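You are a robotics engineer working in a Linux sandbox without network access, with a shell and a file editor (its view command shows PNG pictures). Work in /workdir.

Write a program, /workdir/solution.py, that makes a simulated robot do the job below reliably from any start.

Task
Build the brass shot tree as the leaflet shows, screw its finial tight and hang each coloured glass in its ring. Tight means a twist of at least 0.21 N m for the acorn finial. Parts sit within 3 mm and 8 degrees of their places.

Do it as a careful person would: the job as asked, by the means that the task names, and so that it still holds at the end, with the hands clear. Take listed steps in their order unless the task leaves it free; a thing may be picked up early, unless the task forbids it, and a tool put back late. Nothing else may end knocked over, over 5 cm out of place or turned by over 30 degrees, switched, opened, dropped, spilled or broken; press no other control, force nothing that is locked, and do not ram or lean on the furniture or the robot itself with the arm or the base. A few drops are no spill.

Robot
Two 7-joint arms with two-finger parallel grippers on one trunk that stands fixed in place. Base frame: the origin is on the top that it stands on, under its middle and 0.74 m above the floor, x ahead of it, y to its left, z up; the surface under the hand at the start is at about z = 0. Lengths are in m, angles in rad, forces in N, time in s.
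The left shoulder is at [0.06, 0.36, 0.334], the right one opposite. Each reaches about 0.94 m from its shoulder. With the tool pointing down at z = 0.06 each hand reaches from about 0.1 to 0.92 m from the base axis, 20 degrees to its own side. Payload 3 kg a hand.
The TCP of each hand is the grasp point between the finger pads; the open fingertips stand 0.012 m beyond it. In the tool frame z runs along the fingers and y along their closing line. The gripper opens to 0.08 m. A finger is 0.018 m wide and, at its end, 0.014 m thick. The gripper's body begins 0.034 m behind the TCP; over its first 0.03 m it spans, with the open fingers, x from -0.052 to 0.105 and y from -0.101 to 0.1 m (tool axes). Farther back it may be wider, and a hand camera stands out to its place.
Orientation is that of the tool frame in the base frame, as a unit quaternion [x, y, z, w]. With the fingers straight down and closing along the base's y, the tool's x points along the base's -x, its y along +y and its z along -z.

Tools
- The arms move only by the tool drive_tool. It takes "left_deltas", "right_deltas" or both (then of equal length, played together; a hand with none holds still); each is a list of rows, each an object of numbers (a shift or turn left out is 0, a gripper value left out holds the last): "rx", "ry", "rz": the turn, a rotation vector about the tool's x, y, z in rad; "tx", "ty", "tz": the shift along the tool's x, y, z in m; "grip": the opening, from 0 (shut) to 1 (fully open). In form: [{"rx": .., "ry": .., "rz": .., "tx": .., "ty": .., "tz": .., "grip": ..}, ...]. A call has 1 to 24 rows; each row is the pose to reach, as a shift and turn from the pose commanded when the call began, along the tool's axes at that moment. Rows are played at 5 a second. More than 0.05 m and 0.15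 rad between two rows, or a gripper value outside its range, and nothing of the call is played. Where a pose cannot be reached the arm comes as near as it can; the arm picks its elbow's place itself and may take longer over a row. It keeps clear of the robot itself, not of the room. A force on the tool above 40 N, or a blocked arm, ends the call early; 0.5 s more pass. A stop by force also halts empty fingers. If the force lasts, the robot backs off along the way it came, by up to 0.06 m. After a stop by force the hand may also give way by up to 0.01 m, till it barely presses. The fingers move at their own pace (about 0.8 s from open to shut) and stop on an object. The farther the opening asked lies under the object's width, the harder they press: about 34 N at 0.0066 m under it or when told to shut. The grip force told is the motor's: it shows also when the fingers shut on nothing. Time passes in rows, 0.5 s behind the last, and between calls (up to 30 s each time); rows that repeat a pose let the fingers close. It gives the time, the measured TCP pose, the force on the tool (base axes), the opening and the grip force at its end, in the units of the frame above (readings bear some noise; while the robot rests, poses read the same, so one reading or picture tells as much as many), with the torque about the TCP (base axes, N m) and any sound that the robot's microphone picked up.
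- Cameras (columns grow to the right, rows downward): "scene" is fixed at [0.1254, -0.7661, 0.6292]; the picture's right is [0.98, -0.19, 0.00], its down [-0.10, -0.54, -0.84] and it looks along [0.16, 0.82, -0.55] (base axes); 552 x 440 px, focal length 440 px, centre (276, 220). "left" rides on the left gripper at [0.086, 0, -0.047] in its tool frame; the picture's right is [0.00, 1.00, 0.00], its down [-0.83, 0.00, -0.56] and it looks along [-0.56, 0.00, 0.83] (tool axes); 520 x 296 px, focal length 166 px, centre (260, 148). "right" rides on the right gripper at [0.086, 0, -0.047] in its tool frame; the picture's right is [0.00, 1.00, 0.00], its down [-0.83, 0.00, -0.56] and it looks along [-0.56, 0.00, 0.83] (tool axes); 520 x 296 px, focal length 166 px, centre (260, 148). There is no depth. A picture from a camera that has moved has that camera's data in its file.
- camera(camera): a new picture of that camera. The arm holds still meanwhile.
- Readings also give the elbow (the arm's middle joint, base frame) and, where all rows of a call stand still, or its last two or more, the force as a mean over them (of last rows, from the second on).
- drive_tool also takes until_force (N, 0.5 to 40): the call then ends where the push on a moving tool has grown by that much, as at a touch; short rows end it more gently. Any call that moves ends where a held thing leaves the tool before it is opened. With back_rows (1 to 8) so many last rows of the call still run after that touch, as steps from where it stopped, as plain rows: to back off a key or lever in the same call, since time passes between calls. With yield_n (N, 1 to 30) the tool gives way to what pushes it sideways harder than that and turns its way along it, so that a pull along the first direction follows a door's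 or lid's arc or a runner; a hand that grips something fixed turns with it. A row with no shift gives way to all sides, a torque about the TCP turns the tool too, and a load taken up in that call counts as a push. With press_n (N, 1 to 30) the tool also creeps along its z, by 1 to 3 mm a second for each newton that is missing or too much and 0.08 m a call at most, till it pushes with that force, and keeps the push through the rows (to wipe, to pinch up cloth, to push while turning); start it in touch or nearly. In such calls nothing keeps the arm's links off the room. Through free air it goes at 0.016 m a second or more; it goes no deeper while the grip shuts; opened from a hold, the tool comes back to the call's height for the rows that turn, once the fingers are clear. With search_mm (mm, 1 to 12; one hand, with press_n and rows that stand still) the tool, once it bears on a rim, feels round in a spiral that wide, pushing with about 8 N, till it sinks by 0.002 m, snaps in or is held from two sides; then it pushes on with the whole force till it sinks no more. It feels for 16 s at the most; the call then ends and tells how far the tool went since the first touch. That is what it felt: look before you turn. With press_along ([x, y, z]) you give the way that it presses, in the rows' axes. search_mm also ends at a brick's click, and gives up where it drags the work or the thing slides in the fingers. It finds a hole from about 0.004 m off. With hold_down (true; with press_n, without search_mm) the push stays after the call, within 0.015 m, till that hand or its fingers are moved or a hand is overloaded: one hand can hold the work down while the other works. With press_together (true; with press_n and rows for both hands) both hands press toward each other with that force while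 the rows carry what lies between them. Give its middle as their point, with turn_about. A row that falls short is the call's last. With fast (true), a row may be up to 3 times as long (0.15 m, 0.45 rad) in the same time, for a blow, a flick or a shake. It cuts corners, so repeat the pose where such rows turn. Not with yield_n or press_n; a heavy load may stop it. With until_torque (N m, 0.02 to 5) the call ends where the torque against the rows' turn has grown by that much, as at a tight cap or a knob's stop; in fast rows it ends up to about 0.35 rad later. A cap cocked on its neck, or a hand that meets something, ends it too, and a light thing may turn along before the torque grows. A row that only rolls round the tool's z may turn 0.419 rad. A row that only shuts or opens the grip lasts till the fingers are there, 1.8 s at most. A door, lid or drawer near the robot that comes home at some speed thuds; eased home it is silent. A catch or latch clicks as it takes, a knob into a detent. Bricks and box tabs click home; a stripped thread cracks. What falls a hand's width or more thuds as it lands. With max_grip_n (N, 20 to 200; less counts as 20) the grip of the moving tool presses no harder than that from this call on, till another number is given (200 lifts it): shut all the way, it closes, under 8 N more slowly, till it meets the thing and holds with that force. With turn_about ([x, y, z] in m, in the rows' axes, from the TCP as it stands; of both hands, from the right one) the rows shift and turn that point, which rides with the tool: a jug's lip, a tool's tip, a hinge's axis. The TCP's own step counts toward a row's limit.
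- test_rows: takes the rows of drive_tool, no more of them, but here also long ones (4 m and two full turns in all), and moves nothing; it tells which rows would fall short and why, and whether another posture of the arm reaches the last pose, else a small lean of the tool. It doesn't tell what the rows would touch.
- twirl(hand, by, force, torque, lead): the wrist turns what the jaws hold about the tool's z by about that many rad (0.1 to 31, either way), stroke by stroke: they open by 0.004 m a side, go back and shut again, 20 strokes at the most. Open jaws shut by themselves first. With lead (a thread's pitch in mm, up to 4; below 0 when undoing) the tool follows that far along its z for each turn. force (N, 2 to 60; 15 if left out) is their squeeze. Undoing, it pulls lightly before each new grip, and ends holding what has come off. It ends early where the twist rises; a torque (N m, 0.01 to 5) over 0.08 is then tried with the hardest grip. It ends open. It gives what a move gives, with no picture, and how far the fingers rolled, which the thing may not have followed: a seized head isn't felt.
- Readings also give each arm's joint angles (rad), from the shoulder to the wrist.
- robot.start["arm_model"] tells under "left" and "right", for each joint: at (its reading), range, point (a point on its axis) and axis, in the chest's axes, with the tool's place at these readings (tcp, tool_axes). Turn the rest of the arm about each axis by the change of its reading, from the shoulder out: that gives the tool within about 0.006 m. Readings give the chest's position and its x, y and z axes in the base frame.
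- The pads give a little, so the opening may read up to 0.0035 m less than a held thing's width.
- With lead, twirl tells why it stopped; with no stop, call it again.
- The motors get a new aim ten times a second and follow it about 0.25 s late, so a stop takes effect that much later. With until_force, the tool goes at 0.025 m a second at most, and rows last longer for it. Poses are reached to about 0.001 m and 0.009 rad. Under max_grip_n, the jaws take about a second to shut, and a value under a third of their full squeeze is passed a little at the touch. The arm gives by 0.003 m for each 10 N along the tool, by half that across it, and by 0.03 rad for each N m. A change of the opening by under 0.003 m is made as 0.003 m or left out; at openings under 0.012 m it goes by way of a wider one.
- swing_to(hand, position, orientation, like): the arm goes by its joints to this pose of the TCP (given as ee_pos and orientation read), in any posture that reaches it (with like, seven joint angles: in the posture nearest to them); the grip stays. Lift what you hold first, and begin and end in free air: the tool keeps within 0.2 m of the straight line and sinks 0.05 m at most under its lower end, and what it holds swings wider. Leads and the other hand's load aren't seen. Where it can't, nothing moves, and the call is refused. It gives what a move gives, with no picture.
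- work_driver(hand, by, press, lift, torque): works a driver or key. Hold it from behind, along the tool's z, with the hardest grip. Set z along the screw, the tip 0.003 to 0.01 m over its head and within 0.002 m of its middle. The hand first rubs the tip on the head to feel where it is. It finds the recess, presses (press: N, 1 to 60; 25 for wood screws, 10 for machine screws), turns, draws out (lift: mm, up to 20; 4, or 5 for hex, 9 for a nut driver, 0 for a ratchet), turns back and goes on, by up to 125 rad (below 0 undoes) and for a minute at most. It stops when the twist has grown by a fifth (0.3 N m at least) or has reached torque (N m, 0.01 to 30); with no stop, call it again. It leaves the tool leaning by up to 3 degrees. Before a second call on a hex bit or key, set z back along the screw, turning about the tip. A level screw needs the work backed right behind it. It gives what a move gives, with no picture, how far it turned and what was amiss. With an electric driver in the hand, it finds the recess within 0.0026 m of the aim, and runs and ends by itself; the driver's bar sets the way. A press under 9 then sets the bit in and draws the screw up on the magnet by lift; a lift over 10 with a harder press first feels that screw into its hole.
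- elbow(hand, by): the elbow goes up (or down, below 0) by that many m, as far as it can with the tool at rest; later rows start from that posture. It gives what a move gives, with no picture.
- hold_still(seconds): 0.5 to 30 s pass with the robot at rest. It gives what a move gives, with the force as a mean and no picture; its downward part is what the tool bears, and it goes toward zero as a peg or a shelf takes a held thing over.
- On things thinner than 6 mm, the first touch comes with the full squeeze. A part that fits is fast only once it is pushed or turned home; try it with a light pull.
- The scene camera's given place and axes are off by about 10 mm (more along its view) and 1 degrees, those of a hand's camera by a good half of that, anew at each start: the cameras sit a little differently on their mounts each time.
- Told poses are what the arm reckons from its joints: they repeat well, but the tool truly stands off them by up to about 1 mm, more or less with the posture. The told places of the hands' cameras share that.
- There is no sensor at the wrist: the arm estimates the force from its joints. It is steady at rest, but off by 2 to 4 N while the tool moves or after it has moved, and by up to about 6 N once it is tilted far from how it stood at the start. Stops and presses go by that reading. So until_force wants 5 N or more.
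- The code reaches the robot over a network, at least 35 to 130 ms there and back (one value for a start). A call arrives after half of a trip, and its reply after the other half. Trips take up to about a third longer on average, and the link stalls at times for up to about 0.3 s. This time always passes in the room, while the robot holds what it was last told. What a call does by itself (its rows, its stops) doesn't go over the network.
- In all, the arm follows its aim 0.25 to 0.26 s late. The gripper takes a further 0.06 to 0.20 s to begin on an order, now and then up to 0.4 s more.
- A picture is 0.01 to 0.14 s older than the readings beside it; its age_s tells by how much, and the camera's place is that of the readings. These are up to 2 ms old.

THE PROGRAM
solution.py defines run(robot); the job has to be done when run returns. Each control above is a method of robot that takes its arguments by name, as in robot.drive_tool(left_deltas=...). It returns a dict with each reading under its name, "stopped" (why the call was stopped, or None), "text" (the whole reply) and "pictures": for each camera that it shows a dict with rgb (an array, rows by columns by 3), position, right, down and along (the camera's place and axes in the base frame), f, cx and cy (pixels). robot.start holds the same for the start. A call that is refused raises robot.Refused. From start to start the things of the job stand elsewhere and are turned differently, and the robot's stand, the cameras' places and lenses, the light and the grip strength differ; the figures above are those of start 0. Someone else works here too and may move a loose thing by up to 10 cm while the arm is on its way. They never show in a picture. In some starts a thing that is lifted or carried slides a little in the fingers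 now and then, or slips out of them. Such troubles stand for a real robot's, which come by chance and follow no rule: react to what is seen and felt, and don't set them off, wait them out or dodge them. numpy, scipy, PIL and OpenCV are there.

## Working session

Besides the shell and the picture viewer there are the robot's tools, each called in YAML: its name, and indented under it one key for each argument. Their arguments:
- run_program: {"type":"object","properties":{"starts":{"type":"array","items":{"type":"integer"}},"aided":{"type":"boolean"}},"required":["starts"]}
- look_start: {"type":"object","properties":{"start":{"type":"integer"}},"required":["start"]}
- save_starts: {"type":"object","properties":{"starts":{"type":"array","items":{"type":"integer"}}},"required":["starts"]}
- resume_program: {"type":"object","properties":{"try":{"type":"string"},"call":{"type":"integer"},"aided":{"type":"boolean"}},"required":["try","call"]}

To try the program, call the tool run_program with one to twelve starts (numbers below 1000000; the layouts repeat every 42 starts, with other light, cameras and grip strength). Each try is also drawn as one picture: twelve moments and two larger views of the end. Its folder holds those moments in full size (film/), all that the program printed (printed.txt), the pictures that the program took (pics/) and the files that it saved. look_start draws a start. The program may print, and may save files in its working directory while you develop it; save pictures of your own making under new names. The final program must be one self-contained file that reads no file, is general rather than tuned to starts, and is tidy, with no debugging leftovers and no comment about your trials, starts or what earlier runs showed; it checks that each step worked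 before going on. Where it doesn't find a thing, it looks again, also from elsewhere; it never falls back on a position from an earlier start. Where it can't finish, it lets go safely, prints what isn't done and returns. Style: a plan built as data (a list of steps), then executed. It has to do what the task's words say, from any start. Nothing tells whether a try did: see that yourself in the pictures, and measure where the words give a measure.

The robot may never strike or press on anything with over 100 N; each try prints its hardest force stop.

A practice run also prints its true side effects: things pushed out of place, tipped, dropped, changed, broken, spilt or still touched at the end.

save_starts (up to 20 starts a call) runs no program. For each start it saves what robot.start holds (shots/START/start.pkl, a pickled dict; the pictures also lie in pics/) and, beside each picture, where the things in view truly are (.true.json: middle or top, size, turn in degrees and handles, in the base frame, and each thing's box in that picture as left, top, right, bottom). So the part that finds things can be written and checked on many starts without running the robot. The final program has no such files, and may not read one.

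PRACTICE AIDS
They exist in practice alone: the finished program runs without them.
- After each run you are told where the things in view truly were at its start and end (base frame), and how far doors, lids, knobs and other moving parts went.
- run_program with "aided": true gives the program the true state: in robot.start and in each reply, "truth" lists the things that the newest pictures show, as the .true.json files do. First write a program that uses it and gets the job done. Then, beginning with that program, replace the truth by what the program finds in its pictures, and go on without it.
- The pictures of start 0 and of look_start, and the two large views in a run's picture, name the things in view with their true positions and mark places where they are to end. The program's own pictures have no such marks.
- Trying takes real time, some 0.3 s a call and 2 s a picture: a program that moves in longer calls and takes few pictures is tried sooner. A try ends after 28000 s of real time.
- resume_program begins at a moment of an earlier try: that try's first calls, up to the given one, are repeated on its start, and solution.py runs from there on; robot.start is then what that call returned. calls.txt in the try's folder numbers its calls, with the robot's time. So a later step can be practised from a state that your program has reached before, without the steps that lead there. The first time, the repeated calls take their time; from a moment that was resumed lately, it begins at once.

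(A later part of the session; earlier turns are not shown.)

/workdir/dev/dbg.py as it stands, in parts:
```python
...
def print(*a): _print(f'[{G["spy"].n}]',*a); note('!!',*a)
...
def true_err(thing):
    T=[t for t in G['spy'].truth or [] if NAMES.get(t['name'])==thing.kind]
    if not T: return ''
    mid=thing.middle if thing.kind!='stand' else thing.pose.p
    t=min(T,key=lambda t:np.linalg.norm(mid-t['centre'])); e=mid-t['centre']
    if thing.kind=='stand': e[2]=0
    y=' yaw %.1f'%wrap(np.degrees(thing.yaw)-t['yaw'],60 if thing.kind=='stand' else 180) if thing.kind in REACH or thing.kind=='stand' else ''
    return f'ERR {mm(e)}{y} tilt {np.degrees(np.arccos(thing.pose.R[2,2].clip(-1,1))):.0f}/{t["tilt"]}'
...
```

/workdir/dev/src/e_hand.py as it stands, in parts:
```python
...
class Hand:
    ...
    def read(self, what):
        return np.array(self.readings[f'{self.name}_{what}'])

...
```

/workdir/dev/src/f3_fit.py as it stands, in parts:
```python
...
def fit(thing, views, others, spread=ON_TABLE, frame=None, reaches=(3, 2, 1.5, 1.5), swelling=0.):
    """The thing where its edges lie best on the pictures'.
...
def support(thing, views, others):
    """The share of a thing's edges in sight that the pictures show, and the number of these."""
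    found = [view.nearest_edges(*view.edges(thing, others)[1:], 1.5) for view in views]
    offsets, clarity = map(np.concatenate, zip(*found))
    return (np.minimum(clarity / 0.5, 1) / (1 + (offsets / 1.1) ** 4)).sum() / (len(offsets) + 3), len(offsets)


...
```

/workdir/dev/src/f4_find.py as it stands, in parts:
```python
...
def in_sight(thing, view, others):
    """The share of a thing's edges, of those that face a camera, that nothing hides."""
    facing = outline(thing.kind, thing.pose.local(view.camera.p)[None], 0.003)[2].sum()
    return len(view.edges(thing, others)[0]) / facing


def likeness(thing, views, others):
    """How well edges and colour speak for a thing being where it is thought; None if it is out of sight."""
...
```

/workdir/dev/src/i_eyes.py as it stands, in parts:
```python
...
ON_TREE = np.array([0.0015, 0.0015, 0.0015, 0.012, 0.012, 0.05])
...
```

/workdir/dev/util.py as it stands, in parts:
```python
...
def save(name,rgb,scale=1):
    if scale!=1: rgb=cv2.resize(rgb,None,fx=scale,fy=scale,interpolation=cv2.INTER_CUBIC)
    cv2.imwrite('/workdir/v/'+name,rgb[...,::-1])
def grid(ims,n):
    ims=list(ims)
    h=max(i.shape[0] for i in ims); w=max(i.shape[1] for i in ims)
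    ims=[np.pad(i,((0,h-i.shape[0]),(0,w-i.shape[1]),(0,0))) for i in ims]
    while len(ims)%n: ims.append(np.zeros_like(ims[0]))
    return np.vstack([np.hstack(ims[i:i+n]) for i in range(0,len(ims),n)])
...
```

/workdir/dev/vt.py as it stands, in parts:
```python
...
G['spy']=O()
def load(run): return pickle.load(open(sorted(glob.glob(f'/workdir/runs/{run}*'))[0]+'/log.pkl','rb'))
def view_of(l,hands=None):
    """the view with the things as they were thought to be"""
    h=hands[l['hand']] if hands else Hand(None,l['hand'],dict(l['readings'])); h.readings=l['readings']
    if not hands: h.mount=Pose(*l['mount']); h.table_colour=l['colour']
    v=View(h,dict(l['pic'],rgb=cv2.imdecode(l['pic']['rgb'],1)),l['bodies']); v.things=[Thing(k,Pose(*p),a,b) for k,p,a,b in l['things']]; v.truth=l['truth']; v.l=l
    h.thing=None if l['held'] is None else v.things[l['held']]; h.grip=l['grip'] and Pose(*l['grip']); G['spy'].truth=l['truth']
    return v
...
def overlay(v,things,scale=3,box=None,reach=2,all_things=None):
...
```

```bash
cd /workdir/dev && grep -n -E "sight.*sup|is not where" ../runs/035_start1/log.txt | grep -B1 "not where" | cut -c1-150; grep -B6 "short arm is not where" ../runs/035_start1/log.txt | grep pic;  grep -B6 "long arm is not where" ../runs/035_start38/log.txt | grep pic; grep -B3 "is not seen in" ../runs/035_start22/log.txt | cut -c1-150
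cat > /tmp/w.py <<'E'
exec(open('/workdir/dev/vt.py').read())
ims=[]
for run,i,kind in eval(sys.argv[1]):
    D=load(run); v=view_of(D['log'][i]); t=next(t for t in v.things if t.kind==kind); o=[x for x in v.things if x is not t and not x.lost]
    g=fit(t,[v],o,ON_TREE); print(run,i,'sup',support(t,[v],o),support(g,[v],o),'like',likeness(g,[v],o),'insight',in_sight(t,v,o),true_err(t),true_err(g))
    ims.append(overlay(v,[t],2,all_things=o))
save('a.png',grid(ims,2))
E
```

```text
272:  sight short arm sup 0.00/0 shift (0.0 0.0 0.0) ERR (-0.1 -1.4 0.4) yaw -0.3 tilt 1/0
276:!! set_on the finial: the short arm is not where it was
295:  sight short arm sup 0.00/0 shift (0.0 0.0 0.0) ERR (-0.2 -2.2 0.4) yaw -0.3 tilt 1/0
299:!! set_on the finial: the short arm is not where it was
    [200] pic 41 left
    [202] pic 42 left
    [220] pic 47 left
    [222] pic 48 left
    [363] pic 71 left
    [365] pic 72 left
    [383] pic 77 left
    [385] pic 78 left
    [403] pic 83 left
    [405] pic 84 left
    [423] pic 89 left
    [425] pic 90 left
    [443] pic 95 left
    [445] pic 96 left
    [463] pic 101 left
    [465] pic 102 left
    [106] drive r [0.3066, 0.0515, 0.2447] F[-1.3, -0.1, -1.7] g0.0459 t214.1 
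    [107] pic 25 right
  confirm long arm False like 0.14 shift (0.0 0.0 0.0) ERR (0.5 0.8 -0.1) yaw -9.5 tilt 0/0
!! thread the long arm: the long arm is not seen in its place
```

```bash
cd /workdir/dev && OMP_NUM_THREADS=1 python /tmp/w.py "[('035_start5',26,'long arm'),('035_start1/',42,'short arm'),('035_start38',72,'long arm'),('035_start22',25,'long arm')]" 2>&1 | tail -5 || true; sed -i "s#{run}\*'))#{run.rstrip(\"/\")}'+('' if run.endswith('/') or __import__('os').path.isdir('/workdir/runs/'+run) else '*')))#" vt.py; grep -n "def load" vt.py;  OMP_NUM_THREADS=1 python /tmp/w.py "[('035_start5',26,'long arm'),('035_start1',42,'short arm'),('035_start38',72,'long arm'),('035_start22',25,'long arm')]"
```

```text
Traceback (most recent call last):
  File "/tmp/w.py", line 4, in <module>
    D=load(run); v=view_of(D['log'][i]); t=next(t for t in v.things if t.kind==kind); o=[x for x in v.things if x is not t and not x.lost]
  File "<string>", line 9, in load
NotADirectoryError: [Errno 20] Not a directory: '/workdir/runs/035_start1/calls.txt/log.pkl'
9:def load(run): return pickle.load(open(sorted(glob.glob(f'/workdir/runs/{run.rstrip("/")}'+('' if run.endswith('/') or __import__('os').path.isdir('/workdir/runs/'+run) else '*')))[0]+'/log.pkl','rb'))
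035_start5 26 sup (np.float64(0.6701172406376967), 419) (np.float64(0.8579644784547383), 419) like 0.3002875674591584 insight 0.9069264069264069 ERR (-0.4 0.5 -0.1) yaw 0.1 tilt 0/0 ERR (-1.3 0.2 -0.3) yaw 0.3 tilt 1/0
035_start1 42 sup (np.float64(0.16369400320540134), 265) (np.float64(0.3043646053374924), 267) like 0.3043646053374924 insight 0.6760204081632653 ERR (-0.1 -1.4 0.4) yaw -0.3 tilt 1/0 ERR (-1.2 -1.7 0.9) yaw 0.3 tilt 1/0
035_start38 72 sup (np.float64(0.19003234128363794), 104) (np.float64(0.35170687148347723), 106) like 0.12309740501921702 insight 0.24299065420560748 ERR (-1.1 0.3 0.8) yaw 0.2 tilt 2/0 ERR (0.9 -0.2 2.2) yaw 0.5 tilt 1/0
035_start22 25 sup (np.float64(0.13761375012293017), 432) (np.float64(0.14846253359199418), 432) like 0.14846253359199418 insight 0.9290322580645162 ERR (0.5 0.8 -0.1) yaw -9.5 tilt 0/0 ERR (0.2 0.9 -0.1) yaw -7.6 tilt 0/0
```

View /workdir/v/a.png

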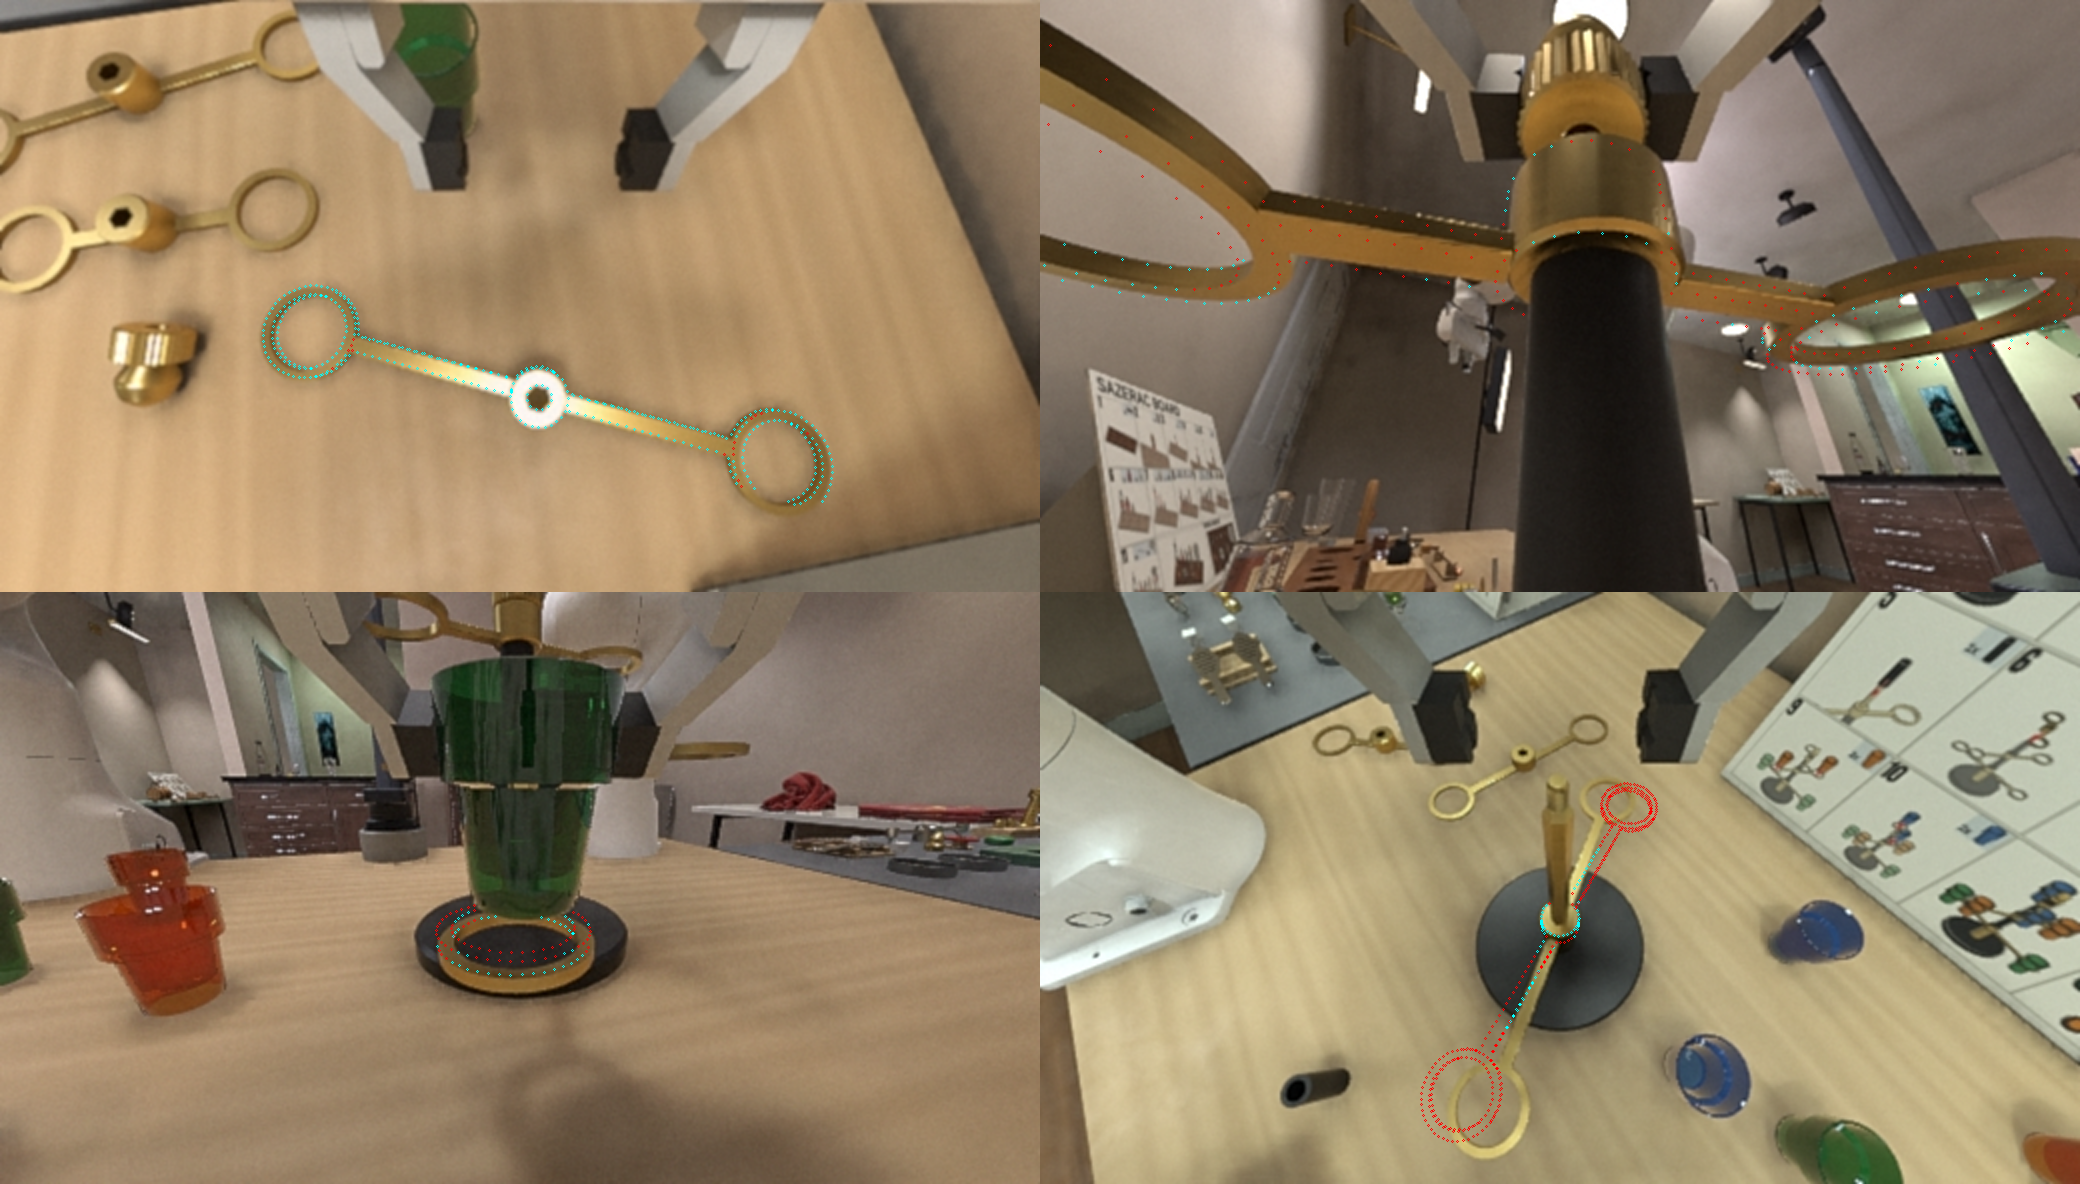

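```bash
cd /workdir/runs; grep -h "found stand" 03[3-5]*/log.txt | awk '{print $11}' | tr '\n' ' '; echo; grep -B12 -m1 "hand met something" 035_start1/log.txt | cut -c1-330; grep -B2 "fell short" 035_start1/log.txt | cut -c1-330; echo; grep -B14 -m1 "blue glass slipped" 035_start10/log.txt | cut -c1-230; echo;  grep -B14 -m1 "orange glass slipped" 035_start13/log.txt | cut -c1-230
```

```text
-0.3 1.3 3.7 -1.2 -0.5 -1.4 1.2 3.3 -2.2 -1.5 0.4 -1.8 
STEP hang the green glass call 311 cpu 89
    [312] drive l [0.4817, 0.1311, 0.3501] F[-0.5, 1.0, 1.1] g0.0662 t664.4 
  GRASP green glass left (167.6 -294.5 49.0) yaw 60 tilt -62 cost 28.4 out 2
    [313] swing l [0.3614, -0.1091, 0.3562] F[-2.7, 2.4, 1.4] g0.0662 t667.2 
    [314] swing l [0.2069, -0.2253, 0.3497] F[-1.7, 2.1, 4.1] g0.0662 t669.0 
    [315] drive l [0.2073, -0.2251, 0.3497] F[-1.6, 2.1, 3.9] g0.0662 t669.8 
    [316] drive l [0.2071, -0.2251, 0.1417] F[-2.3, 2.0, 4.0] g0.0662 t671.6 
    [317] pic 67 left
  confirm green glass True like 0.85 shift (-0.7 1.7 0.0) ERR (-1.1 0.2 0.0) tilt 0/0
  neighbours
    [318] drive l [0.2062, -0.2236, 0.0708] F[-2.2, 1.7, 3.3] g0.0662 t675.3 6.0
    [319] drive l [0.171, -0.2866, 0.0706] F[-2.2, 2.6, 3.4] g0.0662 t678.8 6.0 left hand out of reach, approached as far as the arm can: row 15 (row 15: the arm would meet the robot's body; short by 0.003 m and 0.0 rad)
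!! hang the green glass: the hand met something on its way to the green glass
    [390] drive l [0.207, -0.2227, 0.0712] F[-2.5, 1.7, 3.9] g0.0662 t821.4 6.0
    [391] drive l [0.1704, -0.2851, 0.0709] F[-1.8, 1.7, 4.3] g0.0662 t825.2 6.0 left hand out of reach, approached as far as the arm can: row 16 (row 16: the arm would meet the robot's body; short by 0.004 m and 0.0 rad)
!! hang the green glass: the left arm fell short

    [259] swing r [0.4076, -0.4382, 0.3595] F[-0.3, -1.6, 0.7] g0.0663 t459.1 
    [260] swing r [0.2599, -0.7398, 0.4038] F[-0.9, 0.7, 0.8] g0.0663 t461.2 
    [261] swing l [0.5209, 0.198, 0.4172] F[2.1, 1.9, -0.9] g0.0799 t464.5 
    [262] swing l [0.3368, -0.2284, 0.3494] F[1.5, 1.1, -1.2] g0.0799 t466.9 
    [263] drive l [0.3369, -0.2283, 0.3498] F[0.9, 1.3, -1.1] g0.066 t467.9 
    [264] drive l [0.3367, -0.2282, 0.1189] F[2.1, 3.1, -0.1] g0.066 t469.9 
    [265] pic 55 left
  confirm blue glass True like 0.85 shift (-0.4 -1.3 0.0) ERR (-0.4 -1.6 0.0) tilt 0/0
  neighbours gre 0.89:0.69 blu 0.97:0.75 fin 0.61:0.53
    [266] drive l [0.3369, -0.2293, 0.0489] F[2.3, 2.7, -0.9] g0.066 t473.7 6.0
    [267] pic 56 left
  confirm blue glass True like 0.85 shift (0.5 0.3 0.0) ERR (0.0 -1.2 0.0) tilt 0/0
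    [268] drive l [0.3369, -0.2293, 0.0492] F[2.3, 2.2, -0.7] g0.0479 t475.6 
    [269] drive l [0.3367, -0.2296, 0.0696] F[2.0, 0.9, 0.2] g0.0139 t477.0  stopped in row 2 (left hand): the held thing left the tool; the commanded pose is now the measured one
!! set_on the finial: the blue glass slipped out of the left hand

    [54] drive l [0.495, -0.0002, 0.35] F[-0.7, -0.6, 0.0] g0.0659 t140.6 
    [55] drive l [0.4947, 0.0004, 0.1193] F[-0.7, -2.3, 0.8] g0.0659 t142.7 
    [56] pic 14 left
  confirm orange glass True like 0.88 shift (-0.8 -0.2 0.0) ERR (-0.9 -0.0 -0.0) tilt 0/0
  neighbours gre 0.93:0.79 blu 0.52:0.45
    [57] drive l [0.4937, 0.0003, 0.0488] F[-0.2, 0.1, -0.6] g0.0659 t146.6 6.0
    [58] pic 15 left
  confirm orange glass True like 0.70 shift (0.5 0.0 -0.0) ERR (-0.4 -0.0 -0.0) tilt 0/0
    [59] drive l [0.4949, 0.0004, 0.0491] F[-0.7, -0.7, -0.8] g0.0659 t147.7 
    [60] drive l [0.4946, -0.0006, 0.0489] F[-0.8, -0.2, -1.4] g0.0659 t148.5 
    [61] drive l [0.4942, -0.0002, 0.0488] F[-0.4, -0.3, -1.4] g0.0476 t150.3 
    [62] drive l [0.4944, -0.0001, 0.0691] F[-1.0, -0.2, -2.8] g0.0476 t151.3 
    [63] drive l [0.4947, 0.0, 0.1184] F[-1.0, -1.2, -2.1] g0.0476 t152.3 
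    [64] drive l [0.4951, 0.0011, 0.2811] F[-1.3, -0.2, -1.7] g0.0 t154.0  heard: thud stopped in row 5 (left hand): the held thing left the tool; the commanded pose is now the measured one
!! thread the long arm: the orange glass slipped out of the left hand
```

```bash
cd /workdir/runs; awk '/STEP set_on/,/STEP hang/' 035_start38/log.txt | sed -n '/pic/,$p' | awk '/swing l \[0.3[45]/{f=1} f' | cut -c1-150 | grep -v "^    \[.*pic" | tail -112
```

```text
  sight short arm sup 0.75/300 shift (0.3 0.1 0.1) ERR (-0.5 0.7 0.7) yaw -0.3 tilt 1/0
  grip finial True sup 0.68/46 slide (-0.4 0.1 -0.4) [-0.   0.1 -0.1] ERR (0.5 -0.0 -1.6) tilt 0/2
    [244] drive l [0.3518, 0.1088, 0.235] F[0.3, -0.8, -1.2] g0.0267 t435.9 
  sight short arm sup 0.75/305 shift (-0.2 0.1 -0.2) ERR (-0.7 0.8 0.5) yaw -0.1 tilt 1/0
  grip finial True sup 0.67/50 slide (-0.0 0.1 0.1) [-0.  -0.   0.1] ERR (0.1 -0.3 -2.2) tilt 0/2
    [246] drive l [0.3525, 0.108, 0.236] F[0.6, -1.0, -1.3] g0.0267 t437.2 
    [247] drive l [0.3522, 0.1101, 0.2355] F[0.0, -1.6, -2.6] g0.0267 t438.0 
    [248] drive l [0.3514, 0.108, 0.227] F[0.3, -2.1, -1.3] g0.0267 t439.2 6.0
    [249] drive l [0.352, 0.1086, 0.2252] F[1.2, -1.5, -1.4] g0.0267 t440.5 6.0 stopped in row 3 (left hand): the force on the tool changed by as much
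    [250] drive l [0.352, 0.1088, 0.2251] F[0.5, -0.8, -1.0] g0.0267 t441.6 7.0 stopped in row 2 (left hand): the force on the tool changed by as much
!! set_on the finial: it stopped at a height of 0.2144
    [251] drive l [0.3519, 0.1085, 0.2361] F[-0.1, -3.1, -3.6] g0.0267 t442.5 
    [252] drive l [0.3519, 0.1085, 0.2361] F[-0.2, -3.0, -3.7] g0.0267 t443.5 
  sight short arm sup 0.75/304 shift (0.0 0.3 0.1) ERR (-0.6 1.1 0.5) yaw -0.2 tilt 1/0
  grip finial True sup 0.68/51 slide (0.5 -0.2 -0.2) [0.  0.2 0.1] ERR (0.4 -0.4 -2.6) tilt 0/2
    [254] drive l [0.3514, 0.1159, 0.2355] F[0.0, -1.3, -3.2] g0.0267 t444.6 
  sight short arm sup 0.75/298 shift (0.0 -0.5 0.1) ERR (-0.6 0.6 0.7) yaw -0.3 tilt 1/0
  grip finial True sup 0.78/46 slide (-1.2 -0.2 0.8) [0.  1.3 1.4] ERR (-0.2 0.3 -1.1) tilt 2/2
    [256] drive l [0.3525, 0.1139, 0.2349] F[0.5, -0.8, -2.9] g0.0267 t445.8 
    [257] drive l [0.3522, 0.1145, 0.2353] F[-0.4, -0.2, -2.1] g0.0267 t446.6 
    [258] drive l [0.3533, 0.1145, 0.2259] F[0.2, 1.3, -3.1] g0.0267 t447.8 6.0
    [259] drive l [0.3533, 0.1143, 0.2239] F[1.6, 0.2, -2.5] g0.0267 t449.0 6.0 stopped in row 3 (left hand): the force on the tool changed by as much
    [260] drive l [0.3533, 0.1145, 0.2239] F[1.1, 0.5, -2.8] g0.0267 t450.2 7.0 stopped in row 2 (left hand): the force on the tool changed by as much
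!! set_on the finial: it stopped at a height of 0.2139
    [261] drive l [0.3528, 0.1143, 0.2351] F[2.0, -0.4, -3.3] g0.0267 t451.2 
    [262] drive l [0.3527, 0.1143, 0.2349] F[2.1, -0.3, -3.3] g0.0267 t451.9 
  sight short arm sup 0.77/304 shift (-0.0 0.2 0.1) ERR (-0.6 0.8 0.7) yaw -0.2 tilt 1/0
  grip finial True sup 0.64/44 slide (0.8 0.3 -0.9) [-0.  -1.4 -1.5] ERR (0.5 -0.0 -2.2) tilt 2/3
    [264] drive l [0.3497, 0.1153, 0.2356] F[1.5, 0.3, -3.1] g0.0267 t453.1 
    [265] drive l [0.3505, 0.1144, 0.2353] F[1.6, -0.1, -2.8] g0.0267 t453.9 
    [266] drive l [0.3497, 0.1156, 0.2273] F[0.2, 0.4, -1.8] g0.0267 t455.1 6.0
    [267] drive l [0.3503, 0.1145, 0.2251] F[1.2, 0.1, -1.4] g0.0267 t456.4 6.0 stopped in row 3 (left hand): the force on the tool changed by as much
    [268] drive l [0.3498, 0.1148, 0.2251] F[0.7, -0.1, -1.3] g0.0267 t457.4 7.0 stopped in row 2 (left hand): the force on the tool changed by as muc
!! set_on the finial: it stopped at a height of 0.2144
    [269] drive l [0.3496, 0.115, 0.2356] F[-0.8, -0.6, -3.2] g0.0267 t458.4 
    [270] drive l [0.3496, 0.1149, 0.2353] F[-0.3, 0.0, -3.3] g0.0267 t459.3 
  sight short arm sup 0.75/295 shift (0.1 0.0 0.1) ERR (-0.6 0.8 0.9) yaw -0.3 tilt 1/0
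  grip finial True sup 0.64/39 slide (-0.2 0.0 0.1) [-0. -0. -0.] ERR (1.1 -0.2 -1.7) tilt 0/2
    [272] drive l [0.3537, 0.1148, 0.2355] F[0.9, -1.4, -3.6] g0.0267 t460.5 
  sight short arm sup 0.75/304 shift (0.0 -0.0 -0.2) ERR (-0.6 0.8 0.6) yaw -0.3 tilt 1/0
  grip finial True sup 0.70/50 slide (0.3 -0.0 -0.1) [ 0.   0.1 -0. ] ERR (1.2 -0.2 -2.9) tilt 1/2
    [274] drive l [0.3534, 0.1148, 0.2366] F[0.2, -0.9, -3.2] g0.0267 t461.7 
    [275] drive l [0.3528, 0.1153, 0.2353] F[0.5, -0.8, -2.1] g0.0267 t462.5 
    [276] drive l [0.3528, 0.1154, 0.2269] F[-0.8, -1.4, -1.9] g0.0267 t463.7 6.0
    [277] drive l [0.3534, 0.1144, 0.2235] F[0.7, 0.1, -1.2] g0.0267 t465.1 6.0 stopped in row 3 (left hand): the force on the tool changed by as much
    [278] drive l [0.3539, 0.1147, 0.2215] F[3.6, 0.8, -3.4] g0.0267 t466.4 7.0 stopped in row 2 (left hand): the force on the tool changed by as much
    [279] drive l [0.3537, 0.1148, 0.2214] F[4.6, -0.2, -2.8] g0.0267 t467.2 8.0
    [280] drive l [0.3521, 0.1151, 0.2215] F[0.8, -0.5, -1.9] g0.0459 t468.2 
    [281] drive l [0.3514, 0.1147, 0.2662] F[2.6, -1.1, -0.7] g0.0459 t469.6 
  confirm finial True like 0.62 shift (1.8 0.2 -1.9) ERR (1.0 1.0 -1.1) tilt 0/0
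STEP tighten the finial call 282 cpu 101
    [283] drive l [0.3512, 0.1155, 0.3504] F[1.3, -1.0, -2.8] g0.0459 t471.2 
    [284] swing l [0.4376, 0.4353, 0.3365] F[1.0, -2.5, -1.2] g0.0459 t474.1 
    [285] swing l [0.2593, 0.74, 0.4041] F[0.9, -2.6, 0.7] g0.0459 t476.7 
    [286] swing r [0.5522, -0.3749, 0.3908] F[-1.3, -1.1, 0.1] g0.0538 t479.4 
    [287] swing r [0.3511, 0.1137, 0.35] F[-2.2, -1.9, -0.4] g0.0538 t482.0 
    [288] drive r [0.3505, 0.1144, 0.3498] F[-2.3, -2.1, -0.3] g0.0455 t483.7 
    [289] drive r [0.3505, 0.1153, 0.2558] F[-1.1, -1.7, 2.0] g0.0455 t484.9 
  confirm finial True like 0.78 shift (-1.0 -1.0 0.8) ERR (-0.1 0.0 -0.4) tilt 0/0
    [291] drive r [0.3494, 0.1143, 0.2252] F[-1.6, -0.2, -0.4] g0.0455 t487.3 6.0
    [292] drive r [0.3494, 0.1143, 0.225] F[-1.6, -0.3, -0.4] g0.0455 t488.1 
    [293] drive r [0.3504, 0.1142, 0.2254] F[-2.8, -0.8, 1.1] g0.0455 t488.9 
    [294] twirl r [0.3496, 0.1152, 0.2219] F[-1.3, -1.1, 1.8] g0.0426 t552.7  fingers rolled: 18.151 strokes: 7
        T [0.05, -0.29, 0.09] 0.0
    [295] twirl r [0.3497, 0.1148, 0.2187] F[-1.4, 0.8, -1.0] g0.0429 t615.5  fingers rolled: 15.708 strokes: 6
        T [-0.11, -0.23, 0.04] 0.2
    [296] twirl r [0.3496, 0.115, 0.2175] F[-0.7, -1.3, 0.4] g0.0422 t658.2  fingers rolled: 4.102 strokes: 5 stopped: the twist at the wrist rose to 
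        T [0.1, -0.18, 0.08] 0.0
    [297] twirl r [0.3498, 0.115, 0.2169] F[-1.7, 0.8, 1.0] g0.0422 t676.4  fingers rolled: 3.002 strokes: 3
        T [-0.12, -0.28, -0.02] 0.0
    [298] drive r [0.3498, 0.115, 0.2169] F[-1.7, 0.8, 1.0] g0.0462 t677.8 
    [299] drive r [0.3496, 0.1153, 0.2426] F[-0.5, -1.3, 0.9] g0.0462 t678.5 
  confirm finial True like 0.82 shift (-1.1 -1.8 0.1) ERR (-0.7 -1.1 -0.4) tilt 0/0
!! tighten the finial: the finial is not tight
    [301] drive r [0.3494, 0.115, 0.3497] F[-1.9, -0.4, 1.4] g0.0462 t680.1 
    [302] swing r [0.3499, 0.1147, 0.3501] F[-1.2, -0.1, -0.8] g0.0462 t682.0 
    [303] drive r [0.3497, 0.1148, 0.3502] F[-1.2, -0.2, -1.0] g0.0462 t682.8 
    [304] drive r [0.3503, 0.1147, 0.2493] F[-0.5, -0.8, 1.4] g0.0462 t684.0 
  confirm finial True like 0.81 shift (0.9 0.1 0.4) ERR (0.2 -1.0 0.0) tilt 1/0
    [306] drive r [0.3505, 0.113, 0.2186] F[-3.5, -2.6, 1.9] g0.0462 t686.3 6.0
    [307] drive r [0.3505, 0.1129, 0.2188] F[-3.5, -2.5, 1.9] g0.0462 t687.1 
    [308] drive r [0.3497, 0.1123, 0.2198] F[-3.2, -0.4, 1.0] g0.0462 t687.9 
    [309] twirl r [0.3503, 0.1142, 0.2184] F[-1.3, -1.2, 0.9] g0.0422 t748.2  fingers rolled: 11.886 strokes: 7
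        T [0.12, -0.2, 0.01] 0.0
    [310] twirl r [0.3503, 0.1142, 0.2188] F[-0.8, -2.2, 0.1] g0.0426 t819.0  fingers rolled: 15.533 strokes: 6
        T [0.26, -0.25, 0.06] 0.0
    [311] twirl r [0.3498, 0.1142, 0.2184] F[0.7, 1.0, -0.3] g0.0429 t866.0  fingers rolled: 4.992 strokes: 5 stopped: the twist at the wrist rose to 
        T [-0.02, -0.01, 0.04] 0.1
    [312] twirl r [0.3501, 0.115, 0.2182] F[-2.4, -0.1, 0.3] g0.0422 t893.6  fingers rolled: 3.002 strokes: 4
        T [0.02, -0.33, 0.08] 0.0
    [313] drive r [0.3501, 0.115, 0.2181] F[-2.4, -0.1, 0.2] g0.0465 t894.9 
    [314] drive r [0.35, 0.1145, 0.2437] F[0.9, -1.2, 0.9] g0.0465 t895.7 
  confirm finial True like 0.82 shift (-1.8 -1.6 0.1) ERR (-1.4 -0.9 -0.4) tilt 0/0
!! tighten the finial: the finial is not tight
    [316] drive r [0.3499, 0.1145, 0.3501] F[-1.2, -0.8, -0.5] g0.0465 t897.2 
    [317] swing r [0.3507, 0.1151, 0.3503] F[-1.5, 0.1, -0.3] g0.0465 t899.7 
    [318] drive r [0.3507, 0.115, 0.3503] F[-1.5, 0.1, -0.3] g0.0465 t900.5 
    [319] drive r [0.3501, 0.1143, 0.2486] F[-1.3, -1.9, 0.7] g0.0465 t901.6 
  confirm finial True like 0.78 shift (1.8 -0.7 0.3) ERR (0.4 -1.6 -0.1) tilt 1/0
    [321] drive r [0.3502, 0.1119, 0.2195] F[-0.6, -1.4, 1.3] g0.0465 t904.0 6.0
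    [322] drive r [0.3505, 0.112, 0.2187] F[-0.2, -1.1, -0.3] g0.0465 t904.8 
    [323] drive r [0.3501, 0.1127, 0.22] F[-0.2, -0.8, -0.4] g0.0465 t905.5 
    [324] twirl r [0.3504, 0.1143, 0.2188] F[-1.3, -1.3, -1.1] g0.0426 t965.4  fingers rolled: 15.01 strokes: 6
        T [0.14, -0.27, 0.12] 0.0
    [325] twirl r [0.3501, 0.1147, 0.2183] F[0.5, -0.6, 0.5] g0.0432 t1025.3  fingers rolled: 5.568 strokes: 7 stopped: the twist at the wrist rose to
        T [0.12, -0.07, 0.04] 0.0
    [326] twirl r [0.3498, 0.1146, 0.2183] F[-0.1, -0.3, -0.3] g0.0429 t1050.2  fingers rolled: 1.396 strokes: 4 stopped: the twist at the wrist rose 
        T [-0.04, -0.12, 0.07] 0.0
    [327] drive r [0.3498, 0.1146, 0.2183] F[-0.1, -0.4, -0.2] g0.0459 t1051.5 
    [328] drive r [0.3496, 0.1149, 0.2435] F[-0.7, -3.1, -0.7] g0.0459 t1052.3 
  confirm finial True like 0.80 shift (-0.5 -2.0 0.3) ERR (-0.1 -1.3 -0.2) tilt 0/0
STEP hang the green glass call 329 cpu 103
```

```bash
cd /workdir/runs; for s in 1 13; do awk '/STEP set_on/,/STEP tigh/' 035_start$s/log.txt | grep -E "grip fin|stopped at|^    .*0\.2[12][0-9]*\] F.* [678].0" | cut -c1-110 | sed -E 's/ F\[[^]]*\]//; s/sup.*ERR/ERR/' | tail -32; echo; done; cd ../dev; cat > /tmp/w2.py <<'E'
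exec(open('/workdir/dev/vt.py').read())
for run in ('035_start38',):
    L=load(run)['log']
    for i,l in enumerate(L):
        if 'tighten' in (l['step'] or ''): print(l['call'],[(t['yaw'],t['centre'][2]) for t in l['truth'] if t['name'] in('acorn finial','tree stand','short tree arm')])
E
python /tmp/w2.py
```

```text
  grip finial True ERR (-0.8 0.4 0.6) tilt 0/1
  grip finial True ERR (-0.6 0.3 1.9) tilt 1/1
  grip finial True ERR (-0.7 0.1 0.9) tilt 1/0
  grip finial True ERR (0.2 -0.0 -0.6) tilt 1/1
    [244] drive l [0.393, 0.0427, 0.2268] g0.0267 t415.4 6.0
    [245] drive l [0.3941, 0.0441, 0.2254] g0.027 t416.6 6.0 stopped in row 2 (left hand): t
    [246] drive l [0.3936, 0.0438, 0.2258] g0.0267 t417.8 7.0 stopped in row 2 (left hand): 
!! set_on the finial: it stopped at a height of 0.2143
  grip finial True ERR (-0.3 0.9 -0.8) tilt 2/1
  grip finial True ERR (0.5 0.4 1.2) tilt 3/0
    [254] drive l [0.3975, 0.0399, 0.2275] g0.0267 t424.1 6.0 stopped in row 3 (left hand): 
    [255] drive l [0.397, 0.0396, 0.2274] g0.0267 t424.8 7.0
    [256] drive l [0.397, 0.0398, 0.2274] g0.0267 t425.9 6.0 stopped in row 3 (left hand): t
    [257] drive l [0.3971, 0.0399, 0.2274] g0.0267 t427.1 7.0 stopped in row 3 (left hand): 
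!! set_on the finial: it stopped at a height of 0.2172
  grip finial True ERR (-0.3 1.0 -0.8) tilt 3/3
  grip finial True ERR (-0.3 0.4 0.2) tilt 2/1
    [265] drive l [0.3931, 0.044, 0.2267] g0.0267 t432.9 6.0
    [266] drive l [0.3934, 0.0444, 0.2248] g0.0267 t434.1 6.0 stopped in row 2 (left hand): 
    [267] drive l [0.3933, 0.0444, 0.223] g0.0267 t435.1 7.0

  grip finial True sup 0.49/52 slide (0.2 0.0 1.0) [ 0.  -0.2  1.4] 
  grip finial True sup 0.30/33 slide (-2.0 0.0 1.1) [-0.  -0.9 -0.2] 
    [327] drive l [0.3577, 0.0608, 0.2242] g0.0273 t586.1 6.0
    [328] drive l [0.3576, 0.0611, 0.2225] g0.0273 t587.3 6.0 stopped in row 3 (left hand)
    [329] drive l [0.3574, 0.0611, 0.2225] g0.0273 t588.5 7.0 stopped in row 2 (left hand)
!! set_on the finial: it stopped at a height of 0.2138
  grip finial True sup 0.69/24 slide (2.2 0.1 -1.8) [ 0.   0.8 -0.6] 
  grip finial True sup 0.58/24 slide (0.0 -0.1 0.2) [ 0.  -0.1 -0.2] 
    [337] drive l [0.3548, 0.0556, 0.2279] g0.0273 t594.9 6.0
    [338] drive l [0.3548, 0.0556, 0.2279] g0.0273 t596.0 6.0 stopped in row 2 (left hand)
    [339] drive l [0.3548, 0.0556, 0.2278] g0.0273 t597.2 7.0 stopped in row 3 (left hand)
!! set_on the finial: it stopped at a height of 0.2167
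  grip finial True sup 0.62/25 slide (0.0 0.1 -0.0) [-0.  -0.2 -0.3] 
  grip finial True sup 0.68/25 slide (-0.1 -0.1 0.1) [0.  0.3 0.4] 
    [347] drive l [0.3571, 0.0621, 0.2268] g0.0273 t603.5 6.0
    [348] drive l [0.3573, 0.0615, 0.2258] g0.0273 t604.7 6.0 stopped in row 3 (left hand)
    [349] drive l [0.357, 0.0615, 0.225] g0.0273 t605.9 7.0 stopped in row 3 (left hand): 
!! set_on the finial: it stopped at a height of 0.2140
  grip finial True sup 0.55/22 slide (-0.0 0.1 -0.0) [-0.   0.6 -0.7] 
    [355] drive l [0.3551, 0.0622, 0.2275] g0.0273 t611.5 6.0 stopped in row 3 (left hand)
    [356] drive l [0.3551, 0.0622, 0.2275] g0.0273 t612.3 7.0
    [357] drive l [0.355, 0.0622, 0.2275] g0.0273 t613.4 6.0 stopped in row 2 (left hand):
    [358] drive l [0.355, 0.0623, 0.2275] g0.0273 t614.6 7.0 stopped in row 3 (left hand):
!! set_on the finial: it stopped at a height of 0.2166
  grip finial True sup 0.71/20 slide (3.1 0.0 5.3) [-0.   1.5 -0.9] 
  grip finial True sup 0.68/38 slide (-3.3 -0.1 -5.0) [ 0.  -1.4  1.8] 
  grip finial True sup 0.55/22 slide (0.5 0.0 -0.3) [-0.  -0.1 -0.6] 
    [367] drive l [0.3579, 0.0609, 0.2268] g0.0273 t621.4 6.0
    [368] drive l [0.3575, 0.0611, 0.2231] g0.0273 t622.8 6.0 stopped in row 3 (left hand)
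    [369] drive l [0.3575, 0.0611, 0.2231] g0.0273 t624.0 7.0 stopped in row 1 (left hand)

290 [(107.0, 0.108), (108.0, 0.195), (17.0, 0.232)]
300 [(107.0, 0.108), (108.0, 0.195), (-2.0, 0.225)]
305 [(107.0, 0.108), (108.0, 0.195), (-2.0, 0.225)]
315 [(106.0, 0.108), (106.0, 0.195), (-6.0, 0.225)]
320 [(106.0, 0.108), (106.0, 0.195), (-6.0, 0.225)]
329 [(106.0, 0.108), (106.0, 0.195), (-7.0, 0.225)]
```

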